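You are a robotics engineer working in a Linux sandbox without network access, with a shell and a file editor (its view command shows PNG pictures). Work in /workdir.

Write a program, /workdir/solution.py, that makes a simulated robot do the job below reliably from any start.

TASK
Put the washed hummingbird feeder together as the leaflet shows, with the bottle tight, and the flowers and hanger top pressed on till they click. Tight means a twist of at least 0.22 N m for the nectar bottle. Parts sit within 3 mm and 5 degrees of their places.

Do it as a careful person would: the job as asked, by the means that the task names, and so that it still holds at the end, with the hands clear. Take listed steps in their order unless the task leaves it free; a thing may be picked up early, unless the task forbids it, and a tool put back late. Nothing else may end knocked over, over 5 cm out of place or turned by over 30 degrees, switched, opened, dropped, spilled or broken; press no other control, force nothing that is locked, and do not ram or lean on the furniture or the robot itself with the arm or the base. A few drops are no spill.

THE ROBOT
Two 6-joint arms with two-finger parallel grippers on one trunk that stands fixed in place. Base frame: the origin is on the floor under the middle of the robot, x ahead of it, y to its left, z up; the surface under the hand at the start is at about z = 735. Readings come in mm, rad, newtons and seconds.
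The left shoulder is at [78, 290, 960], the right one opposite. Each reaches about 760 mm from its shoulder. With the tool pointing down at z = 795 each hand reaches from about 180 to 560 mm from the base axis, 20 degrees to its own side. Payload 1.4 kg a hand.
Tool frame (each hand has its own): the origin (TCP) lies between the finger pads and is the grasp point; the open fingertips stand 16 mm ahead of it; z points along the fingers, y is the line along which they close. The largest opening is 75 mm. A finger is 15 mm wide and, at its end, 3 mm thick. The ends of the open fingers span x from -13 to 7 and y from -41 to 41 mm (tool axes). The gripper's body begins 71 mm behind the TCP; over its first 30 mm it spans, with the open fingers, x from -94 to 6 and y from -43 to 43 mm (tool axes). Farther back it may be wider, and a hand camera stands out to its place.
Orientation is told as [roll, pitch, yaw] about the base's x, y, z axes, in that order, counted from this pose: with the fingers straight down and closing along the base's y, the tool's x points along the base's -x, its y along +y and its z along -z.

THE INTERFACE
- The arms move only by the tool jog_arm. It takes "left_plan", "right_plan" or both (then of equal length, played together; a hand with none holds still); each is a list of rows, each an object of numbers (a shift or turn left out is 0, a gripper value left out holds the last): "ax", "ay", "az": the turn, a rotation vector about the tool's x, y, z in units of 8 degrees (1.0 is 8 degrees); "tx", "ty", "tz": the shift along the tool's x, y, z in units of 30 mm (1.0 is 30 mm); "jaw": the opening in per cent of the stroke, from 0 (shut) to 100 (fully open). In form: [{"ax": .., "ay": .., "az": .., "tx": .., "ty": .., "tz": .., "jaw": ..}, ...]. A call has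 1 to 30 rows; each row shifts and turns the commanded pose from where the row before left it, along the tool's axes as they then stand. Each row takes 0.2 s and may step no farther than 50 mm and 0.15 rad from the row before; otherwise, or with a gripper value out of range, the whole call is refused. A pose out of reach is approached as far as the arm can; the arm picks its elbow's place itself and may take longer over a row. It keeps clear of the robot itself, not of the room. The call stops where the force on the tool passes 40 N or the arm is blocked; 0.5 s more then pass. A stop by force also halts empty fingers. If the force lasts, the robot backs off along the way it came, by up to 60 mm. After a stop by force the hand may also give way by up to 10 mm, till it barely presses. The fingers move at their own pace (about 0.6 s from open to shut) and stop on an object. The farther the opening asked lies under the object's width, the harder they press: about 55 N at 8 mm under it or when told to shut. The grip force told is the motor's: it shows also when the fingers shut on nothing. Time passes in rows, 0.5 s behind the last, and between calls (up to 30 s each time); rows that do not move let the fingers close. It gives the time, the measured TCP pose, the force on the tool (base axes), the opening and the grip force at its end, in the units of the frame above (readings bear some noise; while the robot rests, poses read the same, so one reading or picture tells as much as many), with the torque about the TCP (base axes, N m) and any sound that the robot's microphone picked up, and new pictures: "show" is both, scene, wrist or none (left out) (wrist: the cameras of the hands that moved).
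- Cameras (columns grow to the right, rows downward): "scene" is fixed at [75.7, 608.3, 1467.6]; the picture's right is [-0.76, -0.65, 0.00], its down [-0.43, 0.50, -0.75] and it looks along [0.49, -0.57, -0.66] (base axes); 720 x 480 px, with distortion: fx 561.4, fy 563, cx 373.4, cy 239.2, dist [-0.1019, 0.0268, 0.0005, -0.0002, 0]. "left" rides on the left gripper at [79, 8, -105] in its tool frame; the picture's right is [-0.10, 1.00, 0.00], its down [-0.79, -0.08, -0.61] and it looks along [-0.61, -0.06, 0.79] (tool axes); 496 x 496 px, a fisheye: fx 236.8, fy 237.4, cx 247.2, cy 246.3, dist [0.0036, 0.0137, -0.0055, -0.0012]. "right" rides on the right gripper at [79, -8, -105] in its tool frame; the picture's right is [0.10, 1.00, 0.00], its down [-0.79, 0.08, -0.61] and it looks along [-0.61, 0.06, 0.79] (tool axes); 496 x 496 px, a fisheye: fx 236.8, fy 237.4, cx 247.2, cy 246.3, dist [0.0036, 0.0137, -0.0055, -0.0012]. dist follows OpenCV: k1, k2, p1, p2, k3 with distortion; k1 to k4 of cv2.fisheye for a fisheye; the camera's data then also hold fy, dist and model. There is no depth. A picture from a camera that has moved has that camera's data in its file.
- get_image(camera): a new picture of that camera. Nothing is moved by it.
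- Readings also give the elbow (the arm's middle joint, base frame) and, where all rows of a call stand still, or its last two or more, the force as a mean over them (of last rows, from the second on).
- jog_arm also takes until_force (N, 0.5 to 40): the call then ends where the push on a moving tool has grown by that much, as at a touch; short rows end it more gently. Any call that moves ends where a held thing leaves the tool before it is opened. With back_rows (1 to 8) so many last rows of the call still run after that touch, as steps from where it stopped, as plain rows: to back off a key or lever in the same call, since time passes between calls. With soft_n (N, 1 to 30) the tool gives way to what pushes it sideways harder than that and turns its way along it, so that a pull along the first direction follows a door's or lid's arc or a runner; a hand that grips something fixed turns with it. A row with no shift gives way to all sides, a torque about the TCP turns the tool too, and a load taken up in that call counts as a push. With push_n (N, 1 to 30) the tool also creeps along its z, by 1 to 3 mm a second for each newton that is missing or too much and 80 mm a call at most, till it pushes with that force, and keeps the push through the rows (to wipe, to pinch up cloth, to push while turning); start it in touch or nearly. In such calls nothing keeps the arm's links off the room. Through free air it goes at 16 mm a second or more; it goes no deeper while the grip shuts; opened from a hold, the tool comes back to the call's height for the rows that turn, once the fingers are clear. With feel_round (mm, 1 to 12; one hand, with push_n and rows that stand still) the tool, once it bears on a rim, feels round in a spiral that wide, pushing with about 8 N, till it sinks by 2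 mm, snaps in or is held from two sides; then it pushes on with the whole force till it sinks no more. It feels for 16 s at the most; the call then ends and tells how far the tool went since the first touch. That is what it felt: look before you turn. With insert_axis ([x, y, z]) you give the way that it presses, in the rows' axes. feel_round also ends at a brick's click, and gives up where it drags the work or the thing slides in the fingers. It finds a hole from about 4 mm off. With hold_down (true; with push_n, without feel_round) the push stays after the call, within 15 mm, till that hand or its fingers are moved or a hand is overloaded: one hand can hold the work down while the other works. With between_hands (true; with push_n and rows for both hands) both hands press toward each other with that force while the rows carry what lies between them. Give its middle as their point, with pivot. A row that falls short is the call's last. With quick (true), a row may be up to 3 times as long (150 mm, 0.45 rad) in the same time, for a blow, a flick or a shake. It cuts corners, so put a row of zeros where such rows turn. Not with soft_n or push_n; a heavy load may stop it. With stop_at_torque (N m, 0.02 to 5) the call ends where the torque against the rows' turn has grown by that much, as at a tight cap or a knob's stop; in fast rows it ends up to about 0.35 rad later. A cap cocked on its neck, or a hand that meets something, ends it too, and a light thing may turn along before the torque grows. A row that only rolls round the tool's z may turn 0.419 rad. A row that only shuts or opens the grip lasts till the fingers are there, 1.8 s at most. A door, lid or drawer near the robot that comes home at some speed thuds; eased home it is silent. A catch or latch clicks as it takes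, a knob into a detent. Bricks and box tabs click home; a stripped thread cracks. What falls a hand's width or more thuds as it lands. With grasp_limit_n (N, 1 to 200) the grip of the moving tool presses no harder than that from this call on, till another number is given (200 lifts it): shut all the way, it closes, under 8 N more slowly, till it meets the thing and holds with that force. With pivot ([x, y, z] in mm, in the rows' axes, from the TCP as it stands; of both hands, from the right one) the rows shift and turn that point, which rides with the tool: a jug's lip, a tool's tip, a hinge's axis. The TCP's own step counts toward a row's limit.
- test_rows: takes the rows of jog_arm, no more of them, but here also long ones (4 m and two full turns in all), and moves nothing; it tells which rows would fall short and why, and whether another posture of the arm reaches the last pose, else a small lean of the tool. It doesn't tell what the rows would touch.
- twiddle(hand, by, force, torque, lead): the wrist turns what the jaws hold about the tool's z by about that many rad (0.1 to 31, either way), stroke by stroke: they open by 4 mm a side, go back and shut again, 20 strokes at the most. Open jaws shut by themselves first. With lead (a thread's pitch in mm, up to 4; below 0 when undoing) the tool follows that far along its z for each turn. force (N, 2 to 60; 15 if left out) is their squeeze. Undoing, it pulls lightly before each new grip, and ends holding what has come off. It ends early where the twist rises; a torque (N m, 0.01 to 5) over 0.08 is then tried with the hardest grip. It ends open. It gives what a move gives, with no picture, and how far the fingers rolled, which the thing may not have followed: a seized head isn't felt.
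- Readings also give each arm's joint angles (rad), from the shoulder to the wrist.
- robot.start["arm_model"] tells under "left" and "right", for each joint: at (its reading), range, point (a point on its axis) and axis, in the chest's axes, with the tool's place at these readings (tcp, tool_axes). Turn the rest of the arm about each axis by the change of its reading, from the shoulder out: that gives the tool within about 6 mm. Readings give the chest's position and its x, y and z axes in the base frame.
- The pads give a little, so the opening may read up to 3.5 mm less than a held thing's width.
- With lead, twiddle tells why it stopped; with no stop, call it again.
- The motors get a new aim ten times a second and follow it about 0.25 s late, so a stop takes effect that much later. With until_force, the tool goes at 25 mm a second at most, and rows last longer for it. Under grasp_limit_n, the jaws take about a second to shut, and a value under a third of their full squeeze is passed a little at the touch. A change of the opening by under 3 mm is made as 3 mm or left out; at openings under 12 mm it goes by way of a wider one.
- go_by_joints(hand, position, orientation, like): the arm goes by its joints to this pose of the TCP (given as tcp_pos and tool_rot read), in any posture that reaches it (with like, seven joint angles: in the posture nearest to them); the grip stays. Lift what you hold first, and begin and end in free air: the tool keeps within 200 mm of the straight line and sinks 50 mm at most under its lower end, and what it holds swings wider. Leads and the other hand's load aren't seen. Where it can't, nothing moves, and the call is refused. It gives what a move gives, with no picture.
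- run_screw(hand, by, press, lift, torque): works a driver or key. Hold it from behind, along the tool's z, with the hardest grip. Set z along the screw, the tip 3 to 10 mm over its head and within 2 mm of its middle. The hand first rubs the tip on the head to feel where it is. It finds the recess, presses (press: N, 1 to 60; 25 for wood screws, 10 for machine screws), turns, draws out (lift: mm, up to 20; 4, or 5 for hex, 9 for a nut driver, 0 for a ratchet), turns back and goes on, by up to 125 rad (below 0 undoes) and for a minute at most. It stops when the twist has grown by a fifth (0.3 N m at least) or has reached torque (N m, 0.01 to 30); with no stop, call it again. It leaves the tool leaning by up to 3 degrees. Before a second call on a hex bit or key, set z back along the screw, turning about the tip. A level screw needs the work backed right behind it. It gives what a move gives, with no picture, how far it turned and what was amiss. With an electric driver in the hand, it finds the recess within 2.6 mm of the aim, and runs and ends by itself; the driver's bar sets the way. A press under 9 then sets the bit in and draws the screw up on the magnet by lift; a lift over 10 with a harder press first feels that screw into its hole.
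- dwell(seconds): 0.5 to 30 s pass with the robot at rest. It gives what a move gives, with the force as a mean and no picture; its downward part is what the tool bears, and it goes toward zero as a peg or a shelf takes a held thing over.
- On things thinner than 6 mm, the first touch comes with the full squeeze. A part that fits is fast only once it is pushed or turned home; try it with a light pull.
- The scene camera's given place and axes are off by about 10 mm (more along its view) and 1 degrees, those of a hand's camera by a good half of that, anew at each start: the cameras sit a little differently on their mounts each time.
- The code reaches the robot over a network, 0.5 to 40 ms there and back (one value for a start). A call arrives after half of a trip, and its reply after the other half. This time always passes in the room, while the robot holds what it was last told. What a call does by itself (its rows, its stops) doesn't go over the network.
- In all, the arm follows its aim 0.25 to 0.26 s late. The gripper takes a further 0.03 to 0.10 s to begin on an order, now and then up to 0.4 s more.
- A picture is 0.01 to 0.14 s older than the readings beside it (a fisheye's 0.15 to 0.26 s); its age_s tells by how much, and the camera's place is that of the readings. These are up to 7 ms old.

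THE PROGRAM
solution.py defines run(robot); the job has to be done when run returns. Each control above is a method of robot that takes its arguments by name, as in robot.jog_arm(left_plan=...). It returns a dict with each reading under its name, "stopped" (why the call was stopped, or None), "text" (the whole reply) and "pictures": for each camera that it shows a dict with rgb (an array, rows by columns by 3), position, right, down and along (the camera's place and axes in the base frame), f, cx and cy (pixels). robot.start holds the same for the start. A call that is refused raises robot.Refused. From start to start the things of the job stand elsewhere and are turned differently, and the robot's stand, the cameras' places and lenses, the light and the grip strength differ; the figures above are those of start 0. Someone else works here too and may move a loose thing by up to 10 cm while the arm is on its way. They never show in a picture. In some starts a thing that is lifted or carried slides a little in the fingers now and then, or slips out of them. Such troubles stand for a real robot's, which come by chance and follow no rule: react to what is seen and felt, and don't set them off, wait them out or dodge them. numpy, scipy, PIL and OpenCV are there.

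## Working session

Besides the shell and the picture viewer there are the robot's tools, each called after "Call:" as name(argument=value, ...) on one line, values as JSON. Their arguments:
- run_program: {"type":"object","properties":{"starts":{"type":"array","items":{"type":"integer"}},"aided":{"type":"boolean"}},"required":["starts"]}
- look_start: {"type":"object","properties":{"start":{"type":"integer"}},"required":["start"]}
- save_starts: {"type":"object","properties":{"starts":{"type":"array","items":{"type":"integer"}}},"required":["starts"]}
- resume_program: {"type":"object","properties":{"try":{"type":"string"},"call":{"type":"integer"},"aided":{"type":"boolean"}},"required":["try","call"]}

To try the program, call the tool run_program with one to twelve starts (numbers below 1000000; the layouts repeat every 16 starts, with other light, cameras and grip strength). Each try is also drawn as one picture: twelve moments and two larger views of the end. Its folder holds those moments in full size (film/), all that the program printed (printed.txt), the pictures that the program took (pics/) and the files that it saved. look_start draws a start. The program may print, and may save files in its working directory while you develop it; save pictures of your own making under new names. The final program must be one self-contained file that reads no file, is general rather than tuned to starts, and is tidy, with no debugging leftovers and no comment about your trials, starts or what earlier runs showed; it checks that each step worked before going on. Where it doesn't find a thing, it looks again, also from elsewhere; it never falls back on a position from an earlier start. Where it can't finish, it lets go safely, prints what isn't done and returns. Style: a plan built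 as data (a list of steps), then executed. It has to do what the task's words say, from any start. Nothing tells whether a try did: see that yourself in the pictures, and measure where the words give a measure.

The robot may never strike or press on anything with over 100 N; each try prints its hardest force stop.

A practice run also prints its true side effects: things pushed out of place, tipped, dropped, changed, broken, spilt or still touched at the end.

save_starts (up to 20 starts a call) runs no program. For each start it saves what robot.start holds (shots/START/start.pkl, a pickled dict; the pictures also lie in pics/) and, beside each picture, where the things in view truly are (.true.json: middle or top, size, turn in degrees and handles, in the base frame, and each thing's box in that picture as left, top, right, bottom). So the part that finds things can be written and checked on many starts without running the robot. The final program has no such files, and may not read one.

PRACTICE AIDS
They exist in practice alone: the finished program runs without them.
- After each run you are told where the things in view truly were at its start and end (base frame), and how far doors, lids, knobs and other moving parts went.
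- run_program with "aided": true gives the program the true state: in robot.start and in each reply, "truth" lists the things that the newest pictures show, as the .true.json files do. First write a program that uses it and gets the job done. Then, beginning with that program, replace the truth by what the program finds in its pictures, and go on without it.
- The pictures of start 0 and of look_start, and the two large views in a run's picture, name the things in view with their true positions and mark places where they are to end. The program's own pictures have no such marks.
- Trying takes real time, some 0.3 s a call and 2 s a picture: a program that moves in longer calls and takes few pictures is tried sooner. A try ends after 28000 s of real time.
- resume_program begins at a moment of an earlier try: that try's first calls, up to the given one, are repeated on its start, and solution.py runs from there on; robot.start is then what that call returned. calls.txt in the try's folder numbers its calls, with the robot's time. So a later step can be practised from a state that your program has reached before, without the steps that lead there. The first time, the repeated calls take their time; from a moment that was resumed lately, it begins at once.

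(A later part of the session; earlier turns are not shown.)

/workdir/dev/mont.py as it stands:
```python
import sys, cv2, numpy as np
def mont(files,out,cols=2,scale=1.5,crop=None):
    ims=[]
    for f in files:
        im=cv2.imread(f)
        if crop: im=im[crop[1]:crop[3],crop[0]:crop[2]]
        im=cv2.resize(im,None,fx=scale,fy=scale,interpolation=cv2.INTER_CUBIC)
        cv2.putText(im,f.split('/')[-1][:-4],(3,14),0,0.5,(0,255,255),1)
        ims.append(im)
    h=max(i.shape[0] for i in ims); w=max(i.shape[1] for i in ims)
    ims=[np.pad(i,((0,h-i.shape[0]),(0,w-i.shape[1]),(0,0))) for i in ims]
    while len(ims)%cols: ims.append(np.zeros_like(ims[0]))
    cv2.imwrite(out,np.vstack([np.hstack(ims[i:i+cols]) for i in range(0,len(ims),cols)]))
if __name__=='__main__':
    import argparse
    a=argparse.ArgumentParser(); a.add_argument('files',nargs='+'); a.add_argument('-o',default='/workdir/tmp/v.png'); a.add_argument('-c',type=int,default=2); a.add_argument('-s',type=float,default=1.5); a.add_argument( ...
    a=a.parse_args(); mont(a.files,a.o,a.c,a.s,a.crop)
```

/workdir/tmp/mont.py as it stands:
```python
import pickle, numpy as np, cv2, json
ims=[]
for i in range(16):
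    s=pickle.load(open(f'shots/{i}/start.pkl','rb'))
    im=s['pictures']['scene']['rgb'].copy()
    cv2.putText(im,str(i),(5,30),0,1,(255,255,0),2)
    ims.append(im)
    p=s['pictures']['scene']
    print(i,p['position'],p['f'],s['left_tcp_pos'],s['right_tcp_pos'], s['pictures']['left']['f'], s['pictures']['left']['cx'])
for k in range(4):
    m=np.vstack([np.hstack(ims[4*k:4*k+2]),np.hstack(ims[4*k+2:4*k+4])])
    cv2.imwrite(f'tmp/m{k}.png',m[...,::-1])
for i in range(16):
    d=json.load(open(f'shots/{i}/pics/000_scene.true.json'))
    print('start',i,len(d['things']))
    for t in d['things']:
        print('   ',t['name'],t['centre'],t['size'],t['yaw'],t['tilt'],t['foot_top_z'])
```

View /workdir/tmp/v.png

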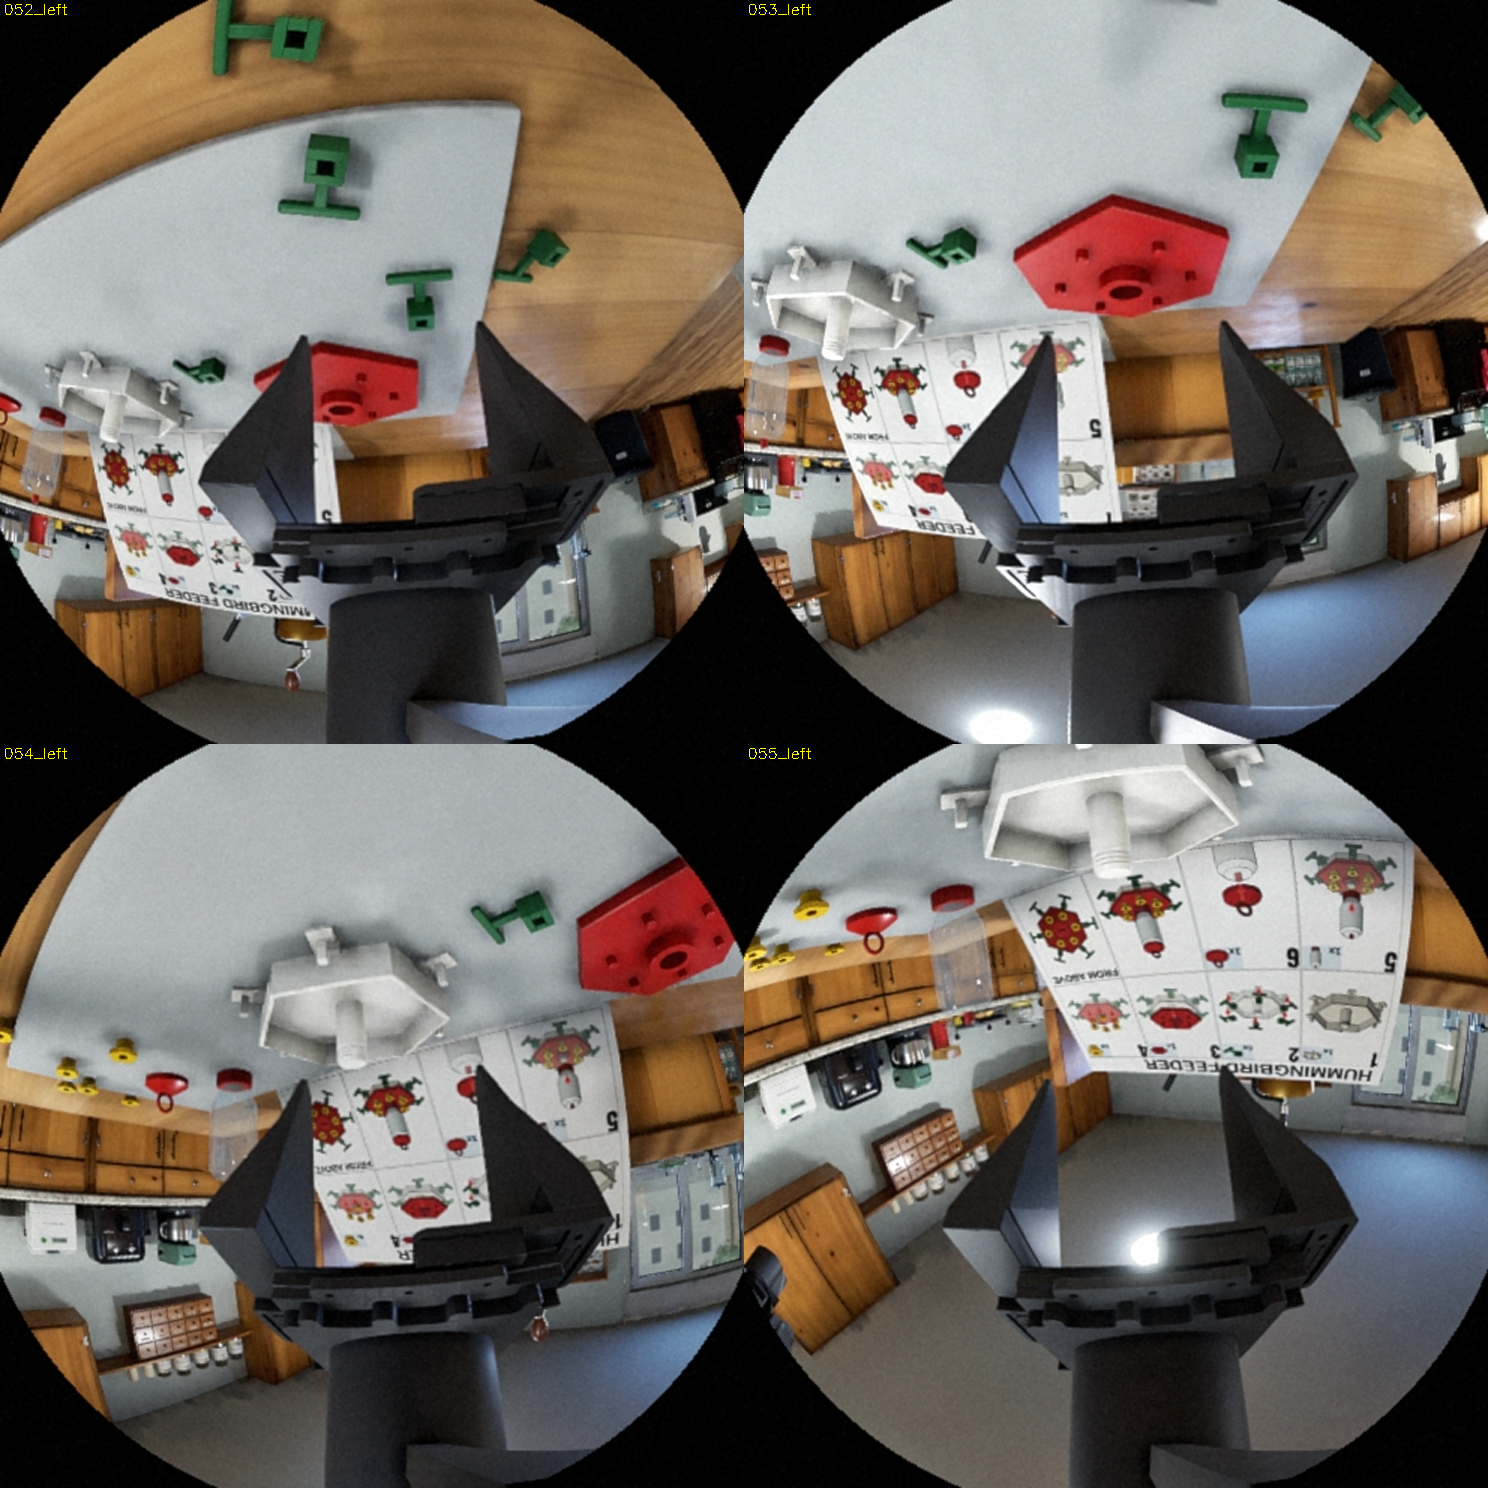

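```bash
cd /workdir
cat > tmp/kin.py <<'E'
import pickle, numpy as np
from scipy.spatial.transform import Rotation as Rot
from scipy.optimize import least_squares
R0=np.diag([-1.,1,-1])
def Rx(a): return Rot.from_rotvec([a,0,0]).as_matrix()
def Ry(a): return Rot.from_rotvec([0,a,0]).as_matrix()
def Rz(a): return Rot.from_rotvec([0,0,a]).as_matrix()
def fk(q,side,P):
    s=1 if side=='left' else -1
    q1,q2,_,q4,q5,q6,q7=q
    R=Rz(-s*q1); p=np.array([60,s*300,960.])+R@[P[0],0,0]
    R=R@Ry(q2); p=p+R@[0,0,P[1]]
    R=R@Ry(q4); p=p+R@[-P[2],0,P[3]]
    R=R@Ry(q5); p=p+R@[P[7],0,P[4]]
    R=R@Rx(-s*(q6-np.pi/2))@Rz(-s*q7)
    p=p+R@[P[5],0,P[6]]
    return R,p
D=[]
for i in range(16):
    s=pickle.load(open(f'shots/{i}/start.pkl','rb'))
    for h in ['left','right']:
        m=s['arm_model'][h]
        D.append((h,m['at'],np.array(m['tcp'])+[0,0,960],np.array(m['tool_axes']).T))
P=[20,264,60,245,74,44,166,0]
for h,q,p,R in D[:6]:
    R1,p1=fk(q,h,P); print(h,p1-p,Rot.from_matrix(R.T@R1).as_rotvec())
r=least_squares(lambda P:np.concatenate([fk(q,h,P)[1]-p for h,q,p,R in D]+[0.01*(P-np.array([20,264,60,245,74,44,166,0]))]),P)
print(r.x, np.abs(r.fun).max())
print(s['arm_model']['right']['range'])
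for h in ['left','right']:
  for i in range(4):
    s=pickle.load(open(f'shots/{i}/start.pkl','rb'))
    m=s['arm_model'][h]; R=np.array(m['tool_axes']).T; c=s['pictures'][h]
    print(h,R.T@(np.array(c['position'])-np.array(m['tcp'])-[0,0,960]),(R.T@np.array([c['right'],c['down'],c['along']]).T).T.round(4).tolist(),c['f'],c['fy'],c['cx'],c['cy'],c['dist'])
E
python3 tmp/kin.py; python3 dev/mont.py runs/003_start0/pics/052_left.png -c 1 -s 6 --crop 130 0 330 160; which gcc cc; python3 -c "import numba" ; pip list 2>/dev/null
```

```text
left [ 0.01501233 -0.00918928  0.30335989] [ 9.92074613e-06 -3.59336980e-06 -2.68308323e-05]
right [-0.03576283 -0.01496066  0.23188988] [-5.54246343e-05  3.24770963e-05  3.03287510e-05]
left [-0.05681007 -0.05208045  0.28997158] [-8.51453011e-05 -2.38460025e-05 -4.30321733e-05]
right [0.01499958 0.02224663 0.26511344] [-8.82219678e-06  1.02631829e-04 -2.50837405e-05]
left [-0.02463459  0.02956148  0.28546529] [-4.49293178e-05  1.49718109e-04  1.44570041e-04]
right [-0.01995355 -0.04353502  0.2749026 ] [ 5.07752980e-05 -7.65115963e-05 -2.79134621e-05]
[ 20.44673908 264.01300583  59.87848426 244.99648628  74.53053248
  44.01042816 165.65654136   0.3995241 ] 0.0887774801243495
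[[-2.58309, 3.01942], [-1.53589, 2.05949], [0.0, 0.0], [0.03491, 3.05433], [-1.53589, 1.53589], [0.03491, 3.10669], [-2.05949, 2.05949]]
left [  79.03095    7.73535 -105.1225 ] [[-0.0983, 0.9952, 0.0003], [-0.7863, -0.0776, -0.6129], [-0.6101, -0.0604, 0.7902]] 236.8 237.4 247.2 246.3 [ 0.0036  0.0137 -0.0055 -0.0012]
left [  79.28636    7.37396 -104.96336] [[-0.0972, 0.9952, 0.0], [-0.7877, -0.077, -0.6112], [-0.6083, -0.0593, 0.7915]] 236.8 237.4 247.2 246.3 [ 0.0036  0.0137 -0.0055 -0.0012]
left [  79.42445    8.21243 -105.13901] [[-0.0976, 0.9953, 0.0008], [-0.7869, -0.0766, -0.6124], [-0.6093, -0.0605, 0.7906]] 236.8 237.4 247.2 246.3 [ 0.0036  0.0137 -0.0055 -0.0012]
left [  79.20374    7.52832 -105.11036] [[-0.0981, 0.9951, 0.0003], [-0.7871, -0.0773, -0.612], [-0.6091, -0.0603, 0.7908]] 236.8 237.4 247.2 246.3 [ 0.0036  0.0137 -0.0055 -0.0012]
right [  79.67925   -7.69396 -105.52958] [[0.0967, 0.9954, 0.0004], [-0.7864, 0.0766, -0.6129], [-0.61, 0.0589, 0.7902]] 236.8 237.4 247.2 246.3 [ 0.0036  0.0137 -0.0055 -0.0012]
right [  79.27792   -7.3268  -105.58464] [[0.0977, 0.9953, -0.0004], [-0.7878, 0.0771, -0.6112], [-0.6082, 0.0598, 0.7916]] 236.8 237.4 247.2 246.3 [ 0.0036  0.0137 -0.0055 -0.0012]
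right [  79.38664   -8.3398  -105.45297] [[0.0976, 0.9953, 0.001], [-0.7867, 0.0778, -0.6124], [-0.6094, 0.059, 0.7905]] 236.8 237.4 247.2 246.3 [ 0.0036  0.0137 -0.0055 -0.0012]
right [  79.34715   -7.54466 -105.79054] [[0.0969, 0.9953, 0.0001], [-0.7871, 0.0767, -0.6121], [-0.6091, 0.0592, 0.7909]] 236.8 237.4 247.2 246.3 [ 0.0036  0.0137 -0.0055 -0.0012]which: no gcc in (/usr/local/sbin:/usr/local/bin:/usr/sbin:/usr/bin:/sbin:/bin)
which: no cc in (/usr/local/sbin:/usr/local/bin:/usr/sbin:/usr/bin:/sbin:/bin)
Traceback (most recent call last):
  File "<string>", line 1, in <module>
    import numba
ModuleNotFoundError: No module named 'numba'
```

View /workdir/tmp/v.png

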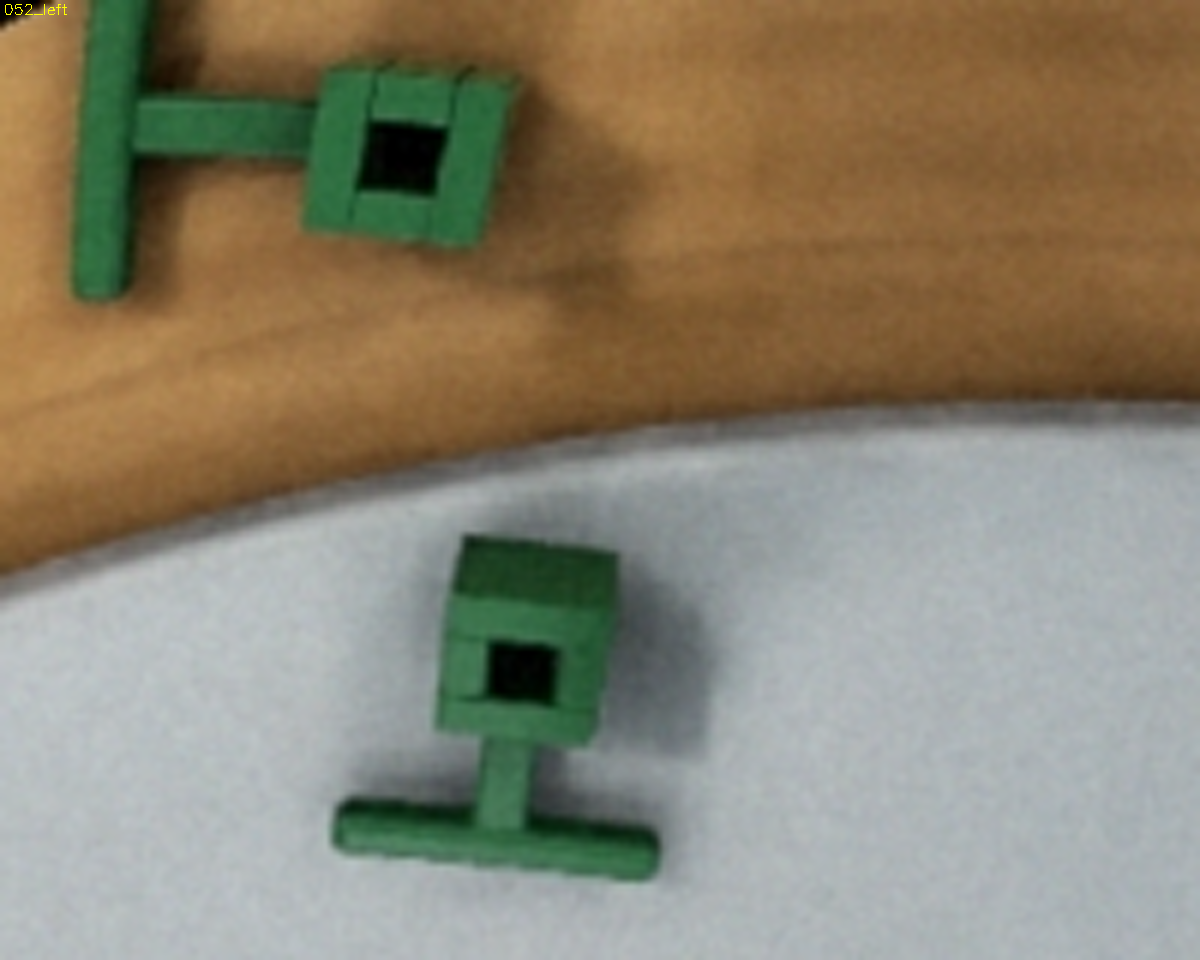

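```bash
cd /workdir; cat > dev/base.py <<'E'
"""Exploration helpers (development only)."""
import numpy as np, pickle, cv2, os
from scipy.spatial.transform import Rotation as Rot
R0=np.diag([-1.,1,-1])
def Rx(a): c,s=np.cos(a),np.sin(a); return np.array([[1,0,0],[0,c,-s],[0,s,c]])
def Ry(a): c,s=np.cos(a),np.sin(a); return np.array([[c,0,s],[0,1,0],[-s,0,c]])
def Rz(a): c,s=np.cos(a),np.sin(a); return np.array([[c,-s,0],[s,c,0],[0,0,1]])
def H(R=None,p=(0,0,0)):
    T=np.eye(4); T[:3,3]=p
    if R is not None: T[:3,:3]=R
    return T
inv=np.linalg.inv
rad=np.radians
SIDE={'left':1,'right':-1}
LO=np.array([-2.583,-1.536,0.035,-1.536,0.035,-2.059]); HI=np.array([3.019,2.059,3.054,1.536,3.107,2.059])
def fk(q,h):
    s=SIDE[h]
    R=Rz(-s*q[0]); p=np.array([60,s*300,960.])+R@[20.4,0,0]
    R=R@Ry(q[1]); p=p+R@[0,0,264]
    R=R@Ry(q[2]); p=p+R@[-59.9,0,245]
    R=R@Ry(q[3]); p=p+R@[0.4,0,74.5]
    R=R@Rx(-s*(q[4]-np.pi/2))@Rz(-s*q[5])
    return H(R,p+R@[44,0,165.7])
def ik(T,h):
    s=SIDE[h]; R=T[:3,:3]
    W=T[:3,3]-R@[44,0,165.7]-[60,s*300,960.]
    psi=np.arctan2(W[1],W[0]); M=Rz(-psi)@R
    al=-np.arcsin(np.clip(M[1,2],-1,1)); th=np.arctan2(M[0,2],M[2,2])%(2*np.pi); be=np.arctan2(M[1,0],M[1,1])
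    w=Rz(-psi)@W-Ry(th)@[0.4,0,74.5]-[20.4,0,0]
    L2=np.hypot(59.9,245); d=np.hypot(w[0],w[2]); c=(d*d-264**2-L2**2)/(2*264*L2)
    if abs(c)>1: return None
    e=np.arccos(c); q2=np.arctan2(w[0],w[2])-np.arctan2(L2*np.sin(e),264+L2*c); q4=e+np.arctan2(59.9,245)
    q=np.array([-s*psi,q2,q4,th-q2-q4,np.pi/2-s*al,-s*be])
    if np.any(q<LO+.03) or np.any(q>HI-.03): return None
    return q
def pose(r,h):
    return H(Rot.from_euler('xyz',r[h+'_tool_rot']).as_matrix()@R0,r[h+'_tcp_pos'])
def joints(r,h): return np.delete(r[h+'_joint angles'],2)
def mk(p,rpy): return H(Rot.from_euler('xyz',rpy,degrees=True).as_matrix()@R0,p)
def row(A,B):
    D=inv(A)@B; a=np.degrees(Rot.from_matrix(D[:3,:3]).as_rotvec())/8; t=D[:3,3]/30
    return dict(ax=a[0],ay=a[1],az=a[2],tx=t[0],ty=t[1],tz=t[2])
def line(A,B,step=40,ang=0.13):
    rv=Rot.from_matrix(A[:3,:3].T@B[:3,:3]).as_rotvec(); d=B[:3,3]-A[:3,3]
    n=int(max(1,np.ceil(np.linalg.norm(d)/step),np.ceil(np.linalg.norm(rv)/ang)))
    return [H(A[:3,:3]@Rot.from_rotvec(rv*i/n).as_matrix(),A[:3,3]+d*i/n) for i in range(1,n+1)]
CAM={h:H(np.array([[-.0977*s,.9952,0],[-.787,-.077*s,-.6121],[-.6092,-.0597*s,.7908]]).T,[79.3,7.7*s,-105.3]) for h,s in SIDE.items()}
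class Bot:
    def __init__(s,robot):
        s.robot=robot; s.r=robot.start; s.cmd={h:pose(s.r,h) for h in SIDE}; s.log=[]; s.n=0
        s.keep(s.r,'start')
    def keep(s,r,tag):
        if 'left_tcp_pos' in r: s.r=r
        if r.get('pictures'):
            d=dict(s.r); d.update(r); d['tag']=tag
            pickle.dump(d,open(f'log{s.n:03d}.pkl','wb')); s.n+=1
        return r
    def go(s,h,B,jaw=None,step=40,ang=0.13,tail=0,tag='',**kw):
        P=[s.cmd[h]]
        for b in (B if isinstance(B,list) else [B]): P+=line(P[-1],b,step,ang)
        rows=[row(a,b) for a,b in zip(P,P[1:])]+[{} for _ in range(tail)]
        if jaw is not None: rows[0]['jaw']=jaw
        while len(rows)>30:
            r=s.robot.jog_arm(**{h+'_plan':rows[:30]}); rows=rows[30:]
            if r['stopped']: print('STOP',r['stopped'])
        r=s.keep(s.robot.jog_arm(**{h+'_plan':rows},**kw),tag)
        s.cmd[h]=P[-1]
        if r['stopped']: print('STOP',r['stopped']); s.cmd[h]=pose(r,h)
        return r
    def jaw(s,h,w,tag='',**kw):
        return s.keep(s.robot.jog_arm(**{h+'_plan':[{'jaw':w/75*100},{}]},**kw),tag)
    def show(s,h,tag=''):
        r=s.r; print(tag,r['t'],r[h+'_tcp_pos'],r[h+'_tool_rot'],'F',r[h+'_ft_force'],r[h+'_moment'],'w',r[h+'_width'],r[h+'_grip_force'],r['stopped'],{k:v for k,v in r.items() if not k.startswith(('left_','right_','chest','left joints','right joints')) and k not in('text','t','stopped','pictures','truth','arm_model')})
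def things(r,name): return [t for t in r['truth'] if t['name']==name]
E
cat > solution.py <<'E'
import sys; sys.path.insert(0,'/workdir/dev')
from base import *
def views(b,h,c,dists,n,rng,clear=815):
    """camera poses that see c from many sides"""
    out=[]
    for _ in range(4000):
        az=np.arctan2(c[1]-SIDE[h]*300,c[0]-60)
        R=Rz(az)@Ry(-rad(rng.uniform(-15,60)))@Rx(rad(rng.uniform(-30,30)))@Rz(rad(rng.uniform(-95,95)))@R0
        Rc=R@CAM[h][:3,:3]
        d=Rc@Rx(rad(rng.uniform(12,38)))@[0,0,1.]
        pc=np.array(c)-d*rng.uniform(*dists)
        T=H(R,pc-R@CAM[h][:3,3])
        pts=(T@np.array([[0,41,16,1],[0,-41,16,1],[79,0,-85,1],[-94,43,-71,1],[-94,-43,-71,1]]).T).T
        if pts[:,2].min()<clear or pts[:,0].max()>690 or ik(T,h) is None: continue
        out.append((T,d))
        if len(out)>150: break
    if not out: return []
    ch=[out[0]]
    while len(ch)<n:
        ch.append(max(out,key=lambda o:min(np.linalg.norm(o[1]-k[1]) for k in ch)))
    ch.sort(key=lambda o:ik(o[0],h)[5])
    return [o[0] for o in ch]
def run(robot):
    b=Bot(robot); rng=np.random.default_rng(0); r=robot.start
    home={h:mk([300,s*400,960],[0,0,0]) for h,s in SIDE.items()}
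    b.go('right',home['right'])
    P=things(r,'perch'); F=things(r,'feeding flower')
    p=min(P,key=lambda t:np.hypot(t['centre'][0]-450,t['centre'][1]-280))
    f=min([t for t in F if t['tilt']==0],key=lambda t:np.hypot(t['centre'][0]-450,t['centre'][1]+280))
    jobs=[('left',p,(80,115),6,780),('left',things(r,'feeder cover')[0],(120,170),6,790),('left',things(r,'nectar dish')[0],(120,200),8,820),
      ('right',f,(80,110),6,780)]+[('right',t,(80,120),4,780) for t in F if t['tilt']>150]+[('right',things(r,'hanger top')[0],(90,150),5,820),('right',things(r,'nectar bottle')[0],(110,180),7,825),('right',things(r,'nectar dish')[0],(120,200),6,820)]
    last='left'
    for h,t,d,n,cl in jobs:
        if h!=last: b.go(last,home[last]); last=h
        for T in views(b,h,t['centre'],d,n,rng,cl):
            up=H(None,[0,0,25]); A=up@b.cmd[h]; B=up@T
            b.go(h,[x for x in (A,B) if ik(x,h) is not None]+[T],tail=2,show='wrist',tag=t['name'])
            print(b.n-1,h,t['name'],np.round(pose(b.r,h)[:3,3]-T[:3,3],1))
E
```

```text
(no output)
```

Call:
run_program(starts=[3], aided=true)

```text
start 3: the program ran to its end; ended at 102 s after 45 calls; force stops 0; side effects: none; picture: runs/004_start3/film.png
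truly, at the start (base frame, mm): nectar dish middle [600.0, -60.0, 773.0], turned -90.0 degrees; feeder cover middle [640.0, 185.0, 758.0], turned -90.0 degrees; perch middle [514.0, 255.0, 754.0], turned -141.0 degrees; perch middle [573.0, 328.0, 742.0], turned 71.0 degrees; perch middle [529.0, 63.0, 754.0], turned 179.0 degrees; perch middle [432.0, 242.0, 754.0], turned -107.0 degrees; perch middle [451.0, 139.0, 754.0], turned -107.0 degrees; perch middle [444.0, 69.0, 754.0], turned -120.0 degrees; feeding flower middle [505.0, -210.0, 755.0], turned -53.0 degrees; feeding flower middle [500.0, -326.0, 755.0], turned 136.0 degrees; feeding flower middle [388.0, -330.0, 743.0], turned -174.0 degrees; feeding flower middle [551.0, -327.0, 755.0], turned -9.0 degrees; feeding flower middle [505.0, -471.0, 743.0], turned 78.0 degrees; feeding flower middle [575.0, -417.0, 755.0], turned -85.0 degrees; nectar bottle middle [585.0, -198.0, 774.0], turned -97.0 degrees; hanger top middle [672.0, -443.0, 763.0], turned 167.0 degrees
truly, at the end (base frame, mm): nectar dish middle [600.0, -60.0, 773.0], turned -90.0 degrees; feeder cover middle [640.0, 185.0, 758.0], turned -90.0 degrees; perch middle [514.0, 255.0, 754.0], turned -141.0 degrees; perch middle [573.0, 328.0, 742.0], turned 71.0 degrees; perch middle [529.0, 63.0, 754.0], turned 179.0 degrees; perch middle [432.0, 242.0, 754.0], turned -107.0 degrees; perch middle [451.0, 139.0, 754.0], turned -107.0 degrees; perch middle [444.0, 69.0, 754.0], turned -120.0 degrees; feeding flower middle [505.0, -210.0, 755.0], turned -53.0 degrees; feeding flower middle [500.0, -326.0, 755.0], turned 136.0 degrees; feeding flower middle [388.0, -330.0, 743.0], turned -174.0 degrees; feeding flower middle [551.0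, -327.0, 755.0], turned -9.0 degrees; feeding flower middle [505.0, -471.0, 743.0], turned 78.0 degrees; feeding flower middle [575.0, -417.0, 755.0], turned -85.0 degrees; nectar bottle middle [585.0, -198.0, 774.0], turned -97.0 degrees; hanger top middle [672.0, -443.0, 763.0], turned 167.0 degrees
1 left perch [2.6 1.5 2.4]
2 left perch [-0.3  0.1  2.1]
3 left perch [0.5 0.1 1.8]
4 left perch [-0.7  0.6  0.2]
5 left perch [-1.1 -0.3  2.6]
6 left perch [-0.2 -1.   2.9]
7 left feeder cover [1.6 3.6 3.9]
8 left feeder cover [2.  0.7 5.5]
9 left feeder cover [ 1.8 -1.9  5.2]
10 left feeder cover [ 0.7 -0.5  2.7]
11 left feeder cover [0.5 0.1 2.8]
12 left feeder cover [0.3 0.3 1.3]
13 left nectar dish [ 84.5 244.2 -14.5]
14 left nectar dish [ 19.5 196.2  10.3]
15 left nectar dish [ 26.3 237.   23.5]
16 left nectar dish [ 17.5 246.5  52.7]
17 left nectar dish [-31.5 189.1  56.4]
18 left nectar dish [-49.5 269.5  66.1]
19 left nectar dish [-12.6 269.5  94.2]
20 left nectar dish [-84.7 281.4  89.8]
21 right feeding flower [ 1.5 -2.1  2.4]
22 right feeding flower [2.2 0.6 5.4]
23 right feeding flower [-0.2 -1.6  0.3]
24 right feeding flower [ 1.8 -1.5  4.4]
25 right feeding flower [-1.3  0.7  1.6]
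26 right feeding flower [ 2.6 -0.5  4.7]
27 right feeding flower [-2.  -0.2  0.2]
28 right feeding flower [ 2.2 -1.2  4.9]
29 right feeding flower [-0.2 -1.2  2.5]
30 right feeding flower [0.2 0.7 2. ]
31 right nectar bottle [ 2.3 -0.8  6.6]
32 right nectar bottle [-1.1  0.4  0.8]
33 right nectar bottle [ 1.3 -1.5  1.3]
34 right nectar bottle [3.5 0.  4.6]
35 right nectar bottle [-0.1 -1.1  2.3]
36 right nectar bottle [0.4 1.6 3.6]
37 right nectar bottle [ 0.4 -0.3 -0. ]
38 right nectar dish [  41.4 -155.9   16.9]
39 right nectar dish [  -7.5 -125.4   20.9]
40 right nectar dish [ 28.6 -96.   58.9]
41 right nectar dish [ -28.8 -145.    56.8]
42 right nectar dish [  13.7 -159.5   87.9]
43 right nectar dish [ -49.4 -134.5   70.2]
```

```bash
cd /workdir; python3 -c "
import pickle
for i in [12,13,14,37,38]:
    d=pickle.load(open(f'runs/004_start3/log{i:03d}.pkl','rb')); print(i,[l for l in d['text'].split('\n') if not l.startswith(('chest','left_ft','right_ft','left_m','right_m','left_g','right_g','left_w','right_w'))])
"; python3 dev/mont.py $(ls runs/004_start3/pics/*_left.png | sed -n 2,13p) -c 3 -s 1.3 --crop 60 0 440 290
```

```text
12 ['t: 37.8', 'left_tcp_pos: [627.2, 184.9, 817.7]', 'left_tool_rot: [-0.29, -0.518, 1.396]', 'left_joint angles: [0.279, 1.161, 0.0, 0.716, 0.991, 2.098, 1.524]', 'left_elbow: [312.1, 228.0, 1065.0]', 'right_tcp_pos: [300.8, -399.0, 960.2]', 'right_tool_rot: [-0.007, 0.005, -0.002]', 'right_joint angles: [-0.332, 0.117, 0.0, 1.78, 1.246, 1.578, -0.328]', 'right_elbow: [108.0, -315.9, 1222.4]', "left joints allow a turn about the tool's z of: [0.349, -0.524]"]
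13 ['t: 39.3', 'left_tcp_pos: [622.0, 174.1, 844.2]', 'left_tool_rot: [-0.292, -0.481, 1.525]', 'left_joint angles: [0.3, 1.321, 0.0, 0.276, 1.349, 2.096, 1.7]', 'left_elbow: [324.0, 218.8, 1025.0]', "left hand out of reach, approached as far as the arm can: row 3 (row 3: the arm can't take that pose from this posture; short by 12.0 mm and 0.122 rad)", 'right_tcp_pos: [300.9, -398.9, 960.2]', 'right_tool_rot: [-0.007, 0.005, -0.002]', 'right_joint angles: [-0.33, 0.117, 0.0, 1.78, 1.246, 1.578, -0.328]', 'right_elbow: [108.0, -315.9, 1222.4]', "left joints allow a turn about the tool's z of: [0.0, -0.349]"]
14 ['t: 40.6', 'left_tcp_pos: [603.0, 157.2, 852.2]', 'left_tool_rot: [-0.37, -0.476, 1.799]', 'left_joint angles: [0.365, 1.286, 0.0, 0.323, 1.457, 2.161, 2.051]', 'left_elbow: [314.9, 203.0, 1034.0]', 'left hand out of reach, approached as far as the arm can: row 4 (row 4: joint 4, 6 at its end (1 is at the shoulder); short by 10.0 mm and 0.105 rad)', 'right_tcp_pos: [300.9, -398.9, 960.2]', 'right_tool_rot: [-0.007, 0.005, -0.002]', 'right_joint angles: [-0.33, 0.117, 0.0, 1.78, 1.246, 1.578, -0.328]', 'right_elbow: [108.0, -315.9, 1222.4]', "left joints allow a turn about the tool's z of: [0.0, 0.0]"]
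37 ['t: 95.8', 'left_tcp_pos: [201.1, 269.8, 1026.9]', 'left_tool_rot: [-0.218, 0.239, 1.417]', 'left_joint angles: [-0.44, -0.55, 0.0, 2.108, 1.531, 1.253, 1.012]', 'left_elbow: [-47.0, 250.0, 1185.1]', 'right_tcp_pos: [585.5, -207.7, 842.7]', 'right_tool_rot: [0.112, -0.525, -1.338]', 'right_joint angles: [0.258, 1.087, 0.0, 0.73, 1.211, 2.096, 1.536]', 'right_elbow: [305.1, -235.0, 1082.8]', "right joints allow a turn about the tool's z of: [0.349, -0.349]"]
38 ['t: 97.3', 'left_tcp_pos: [201.1, 269.7, 1026.9]', 'left_tool_rot: [-0.218, 0.239, 1.417]', 'left_joint angles: [-0.44, -0.55, 0.0, 2.108, 1.531, 1.253, 1.012]', 'left_elbow: [-47.0, 250.0, 1185.1]', 'right_tcp_pos: [605.4, -190.2, 864.5]', 'right_tool_rot: [0.267, -0.438, -1.658]', 'right_joint angles: [0.274, 1.227, 0.0, 0.37, 1.428, 2.066, 1.843]', 'right_elbow: [318.9, -226.8, 1048.7]', 'right hand out of reach, approached as far as the arm can: row 4 (row 4: joint 4 at its end (1 is at the shoulder); short by 8.0 mm and 0.122 rad)', "right joints allow a turn about the tool's z of: [0.175, 0.0]"]
```

View /workdir/tmp/v.png

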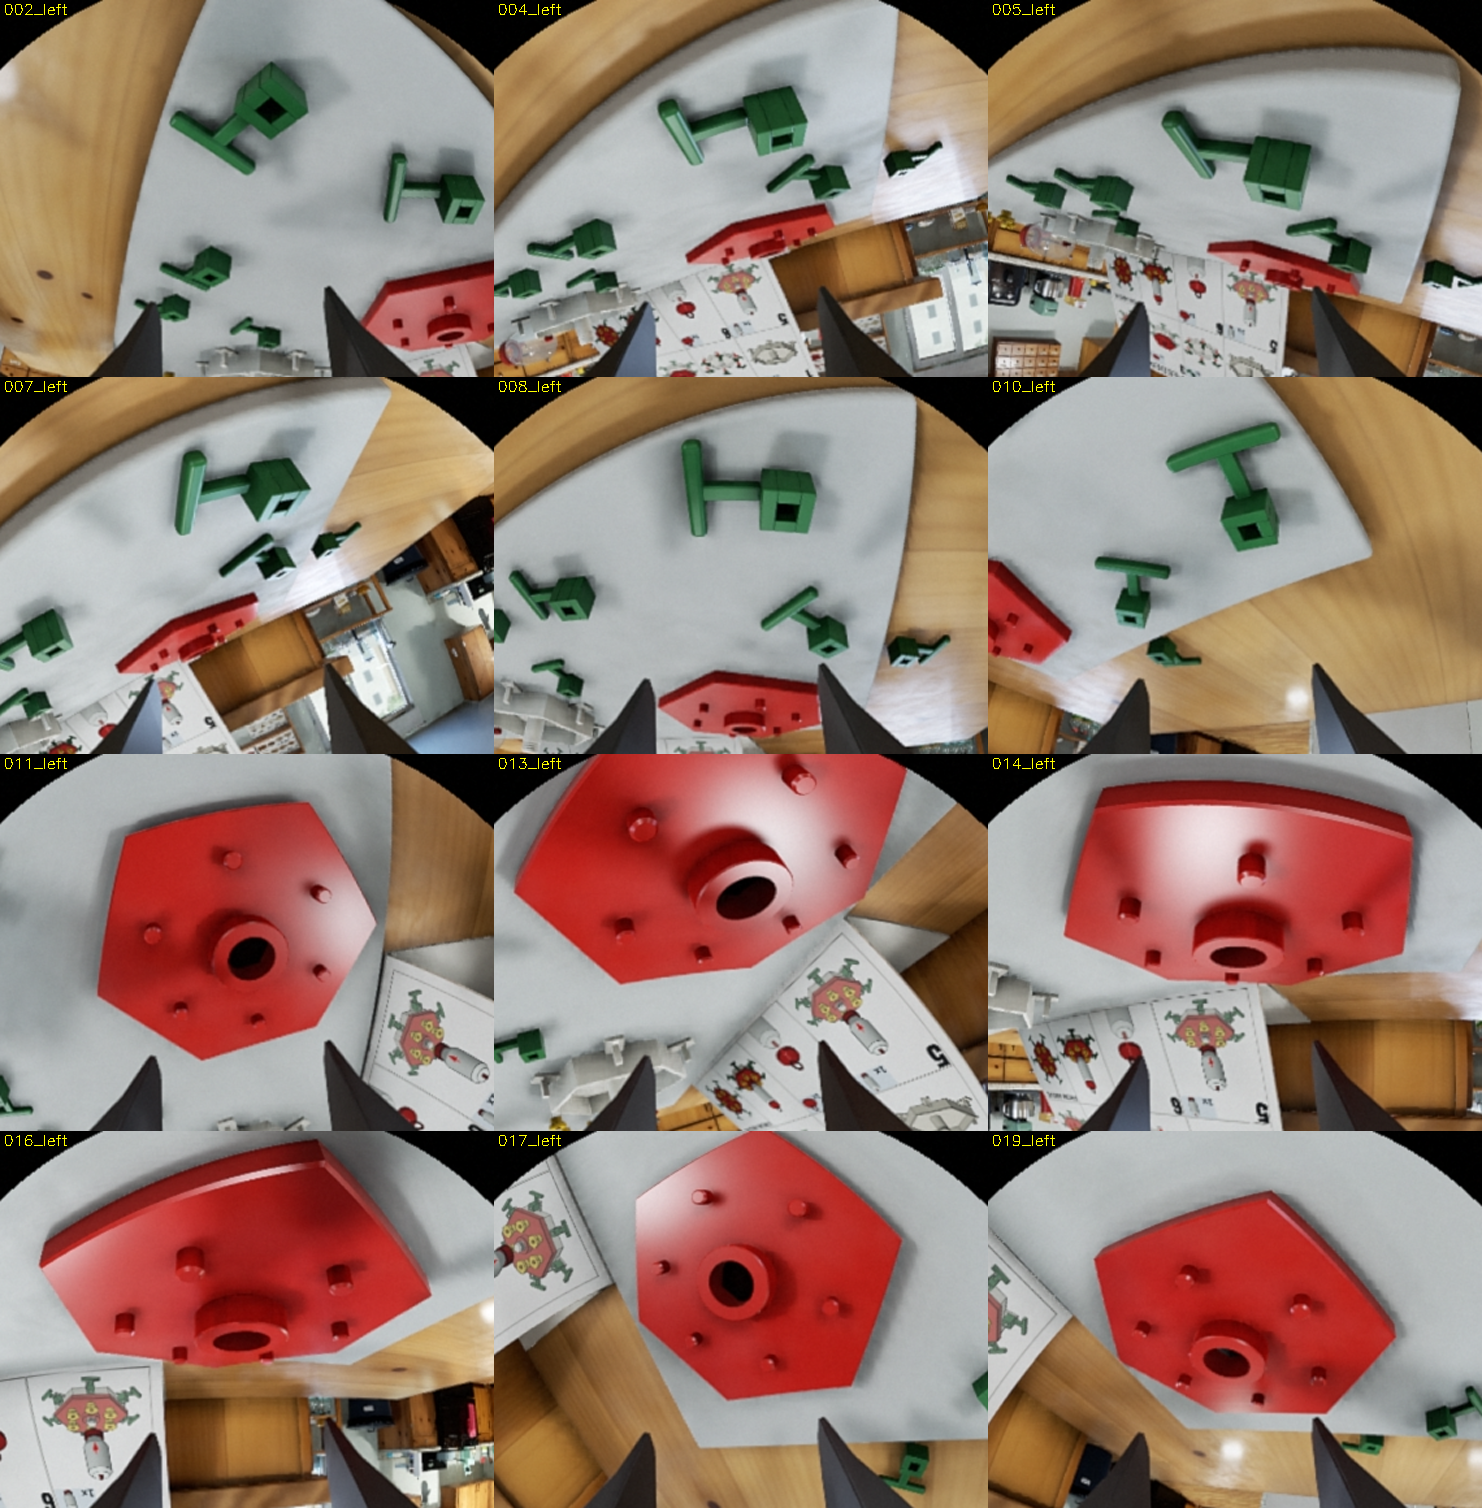

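```bash
cd /workdir; python3 dev/mont.py $(ls runs/004_start3/pics/*_right.png | sed -n '2,4p;6,11p;12,14p') -c 3 -s 1.5 --crop 90 0 410 230;  python3 dev/mont.py $(ls runs/004_start3/pics/*_right.png | sed -n '15,18p') -c 2 -s 2 --crop 70 0 430 270 -o tmp/v2.png
```

```text
(no output)
```

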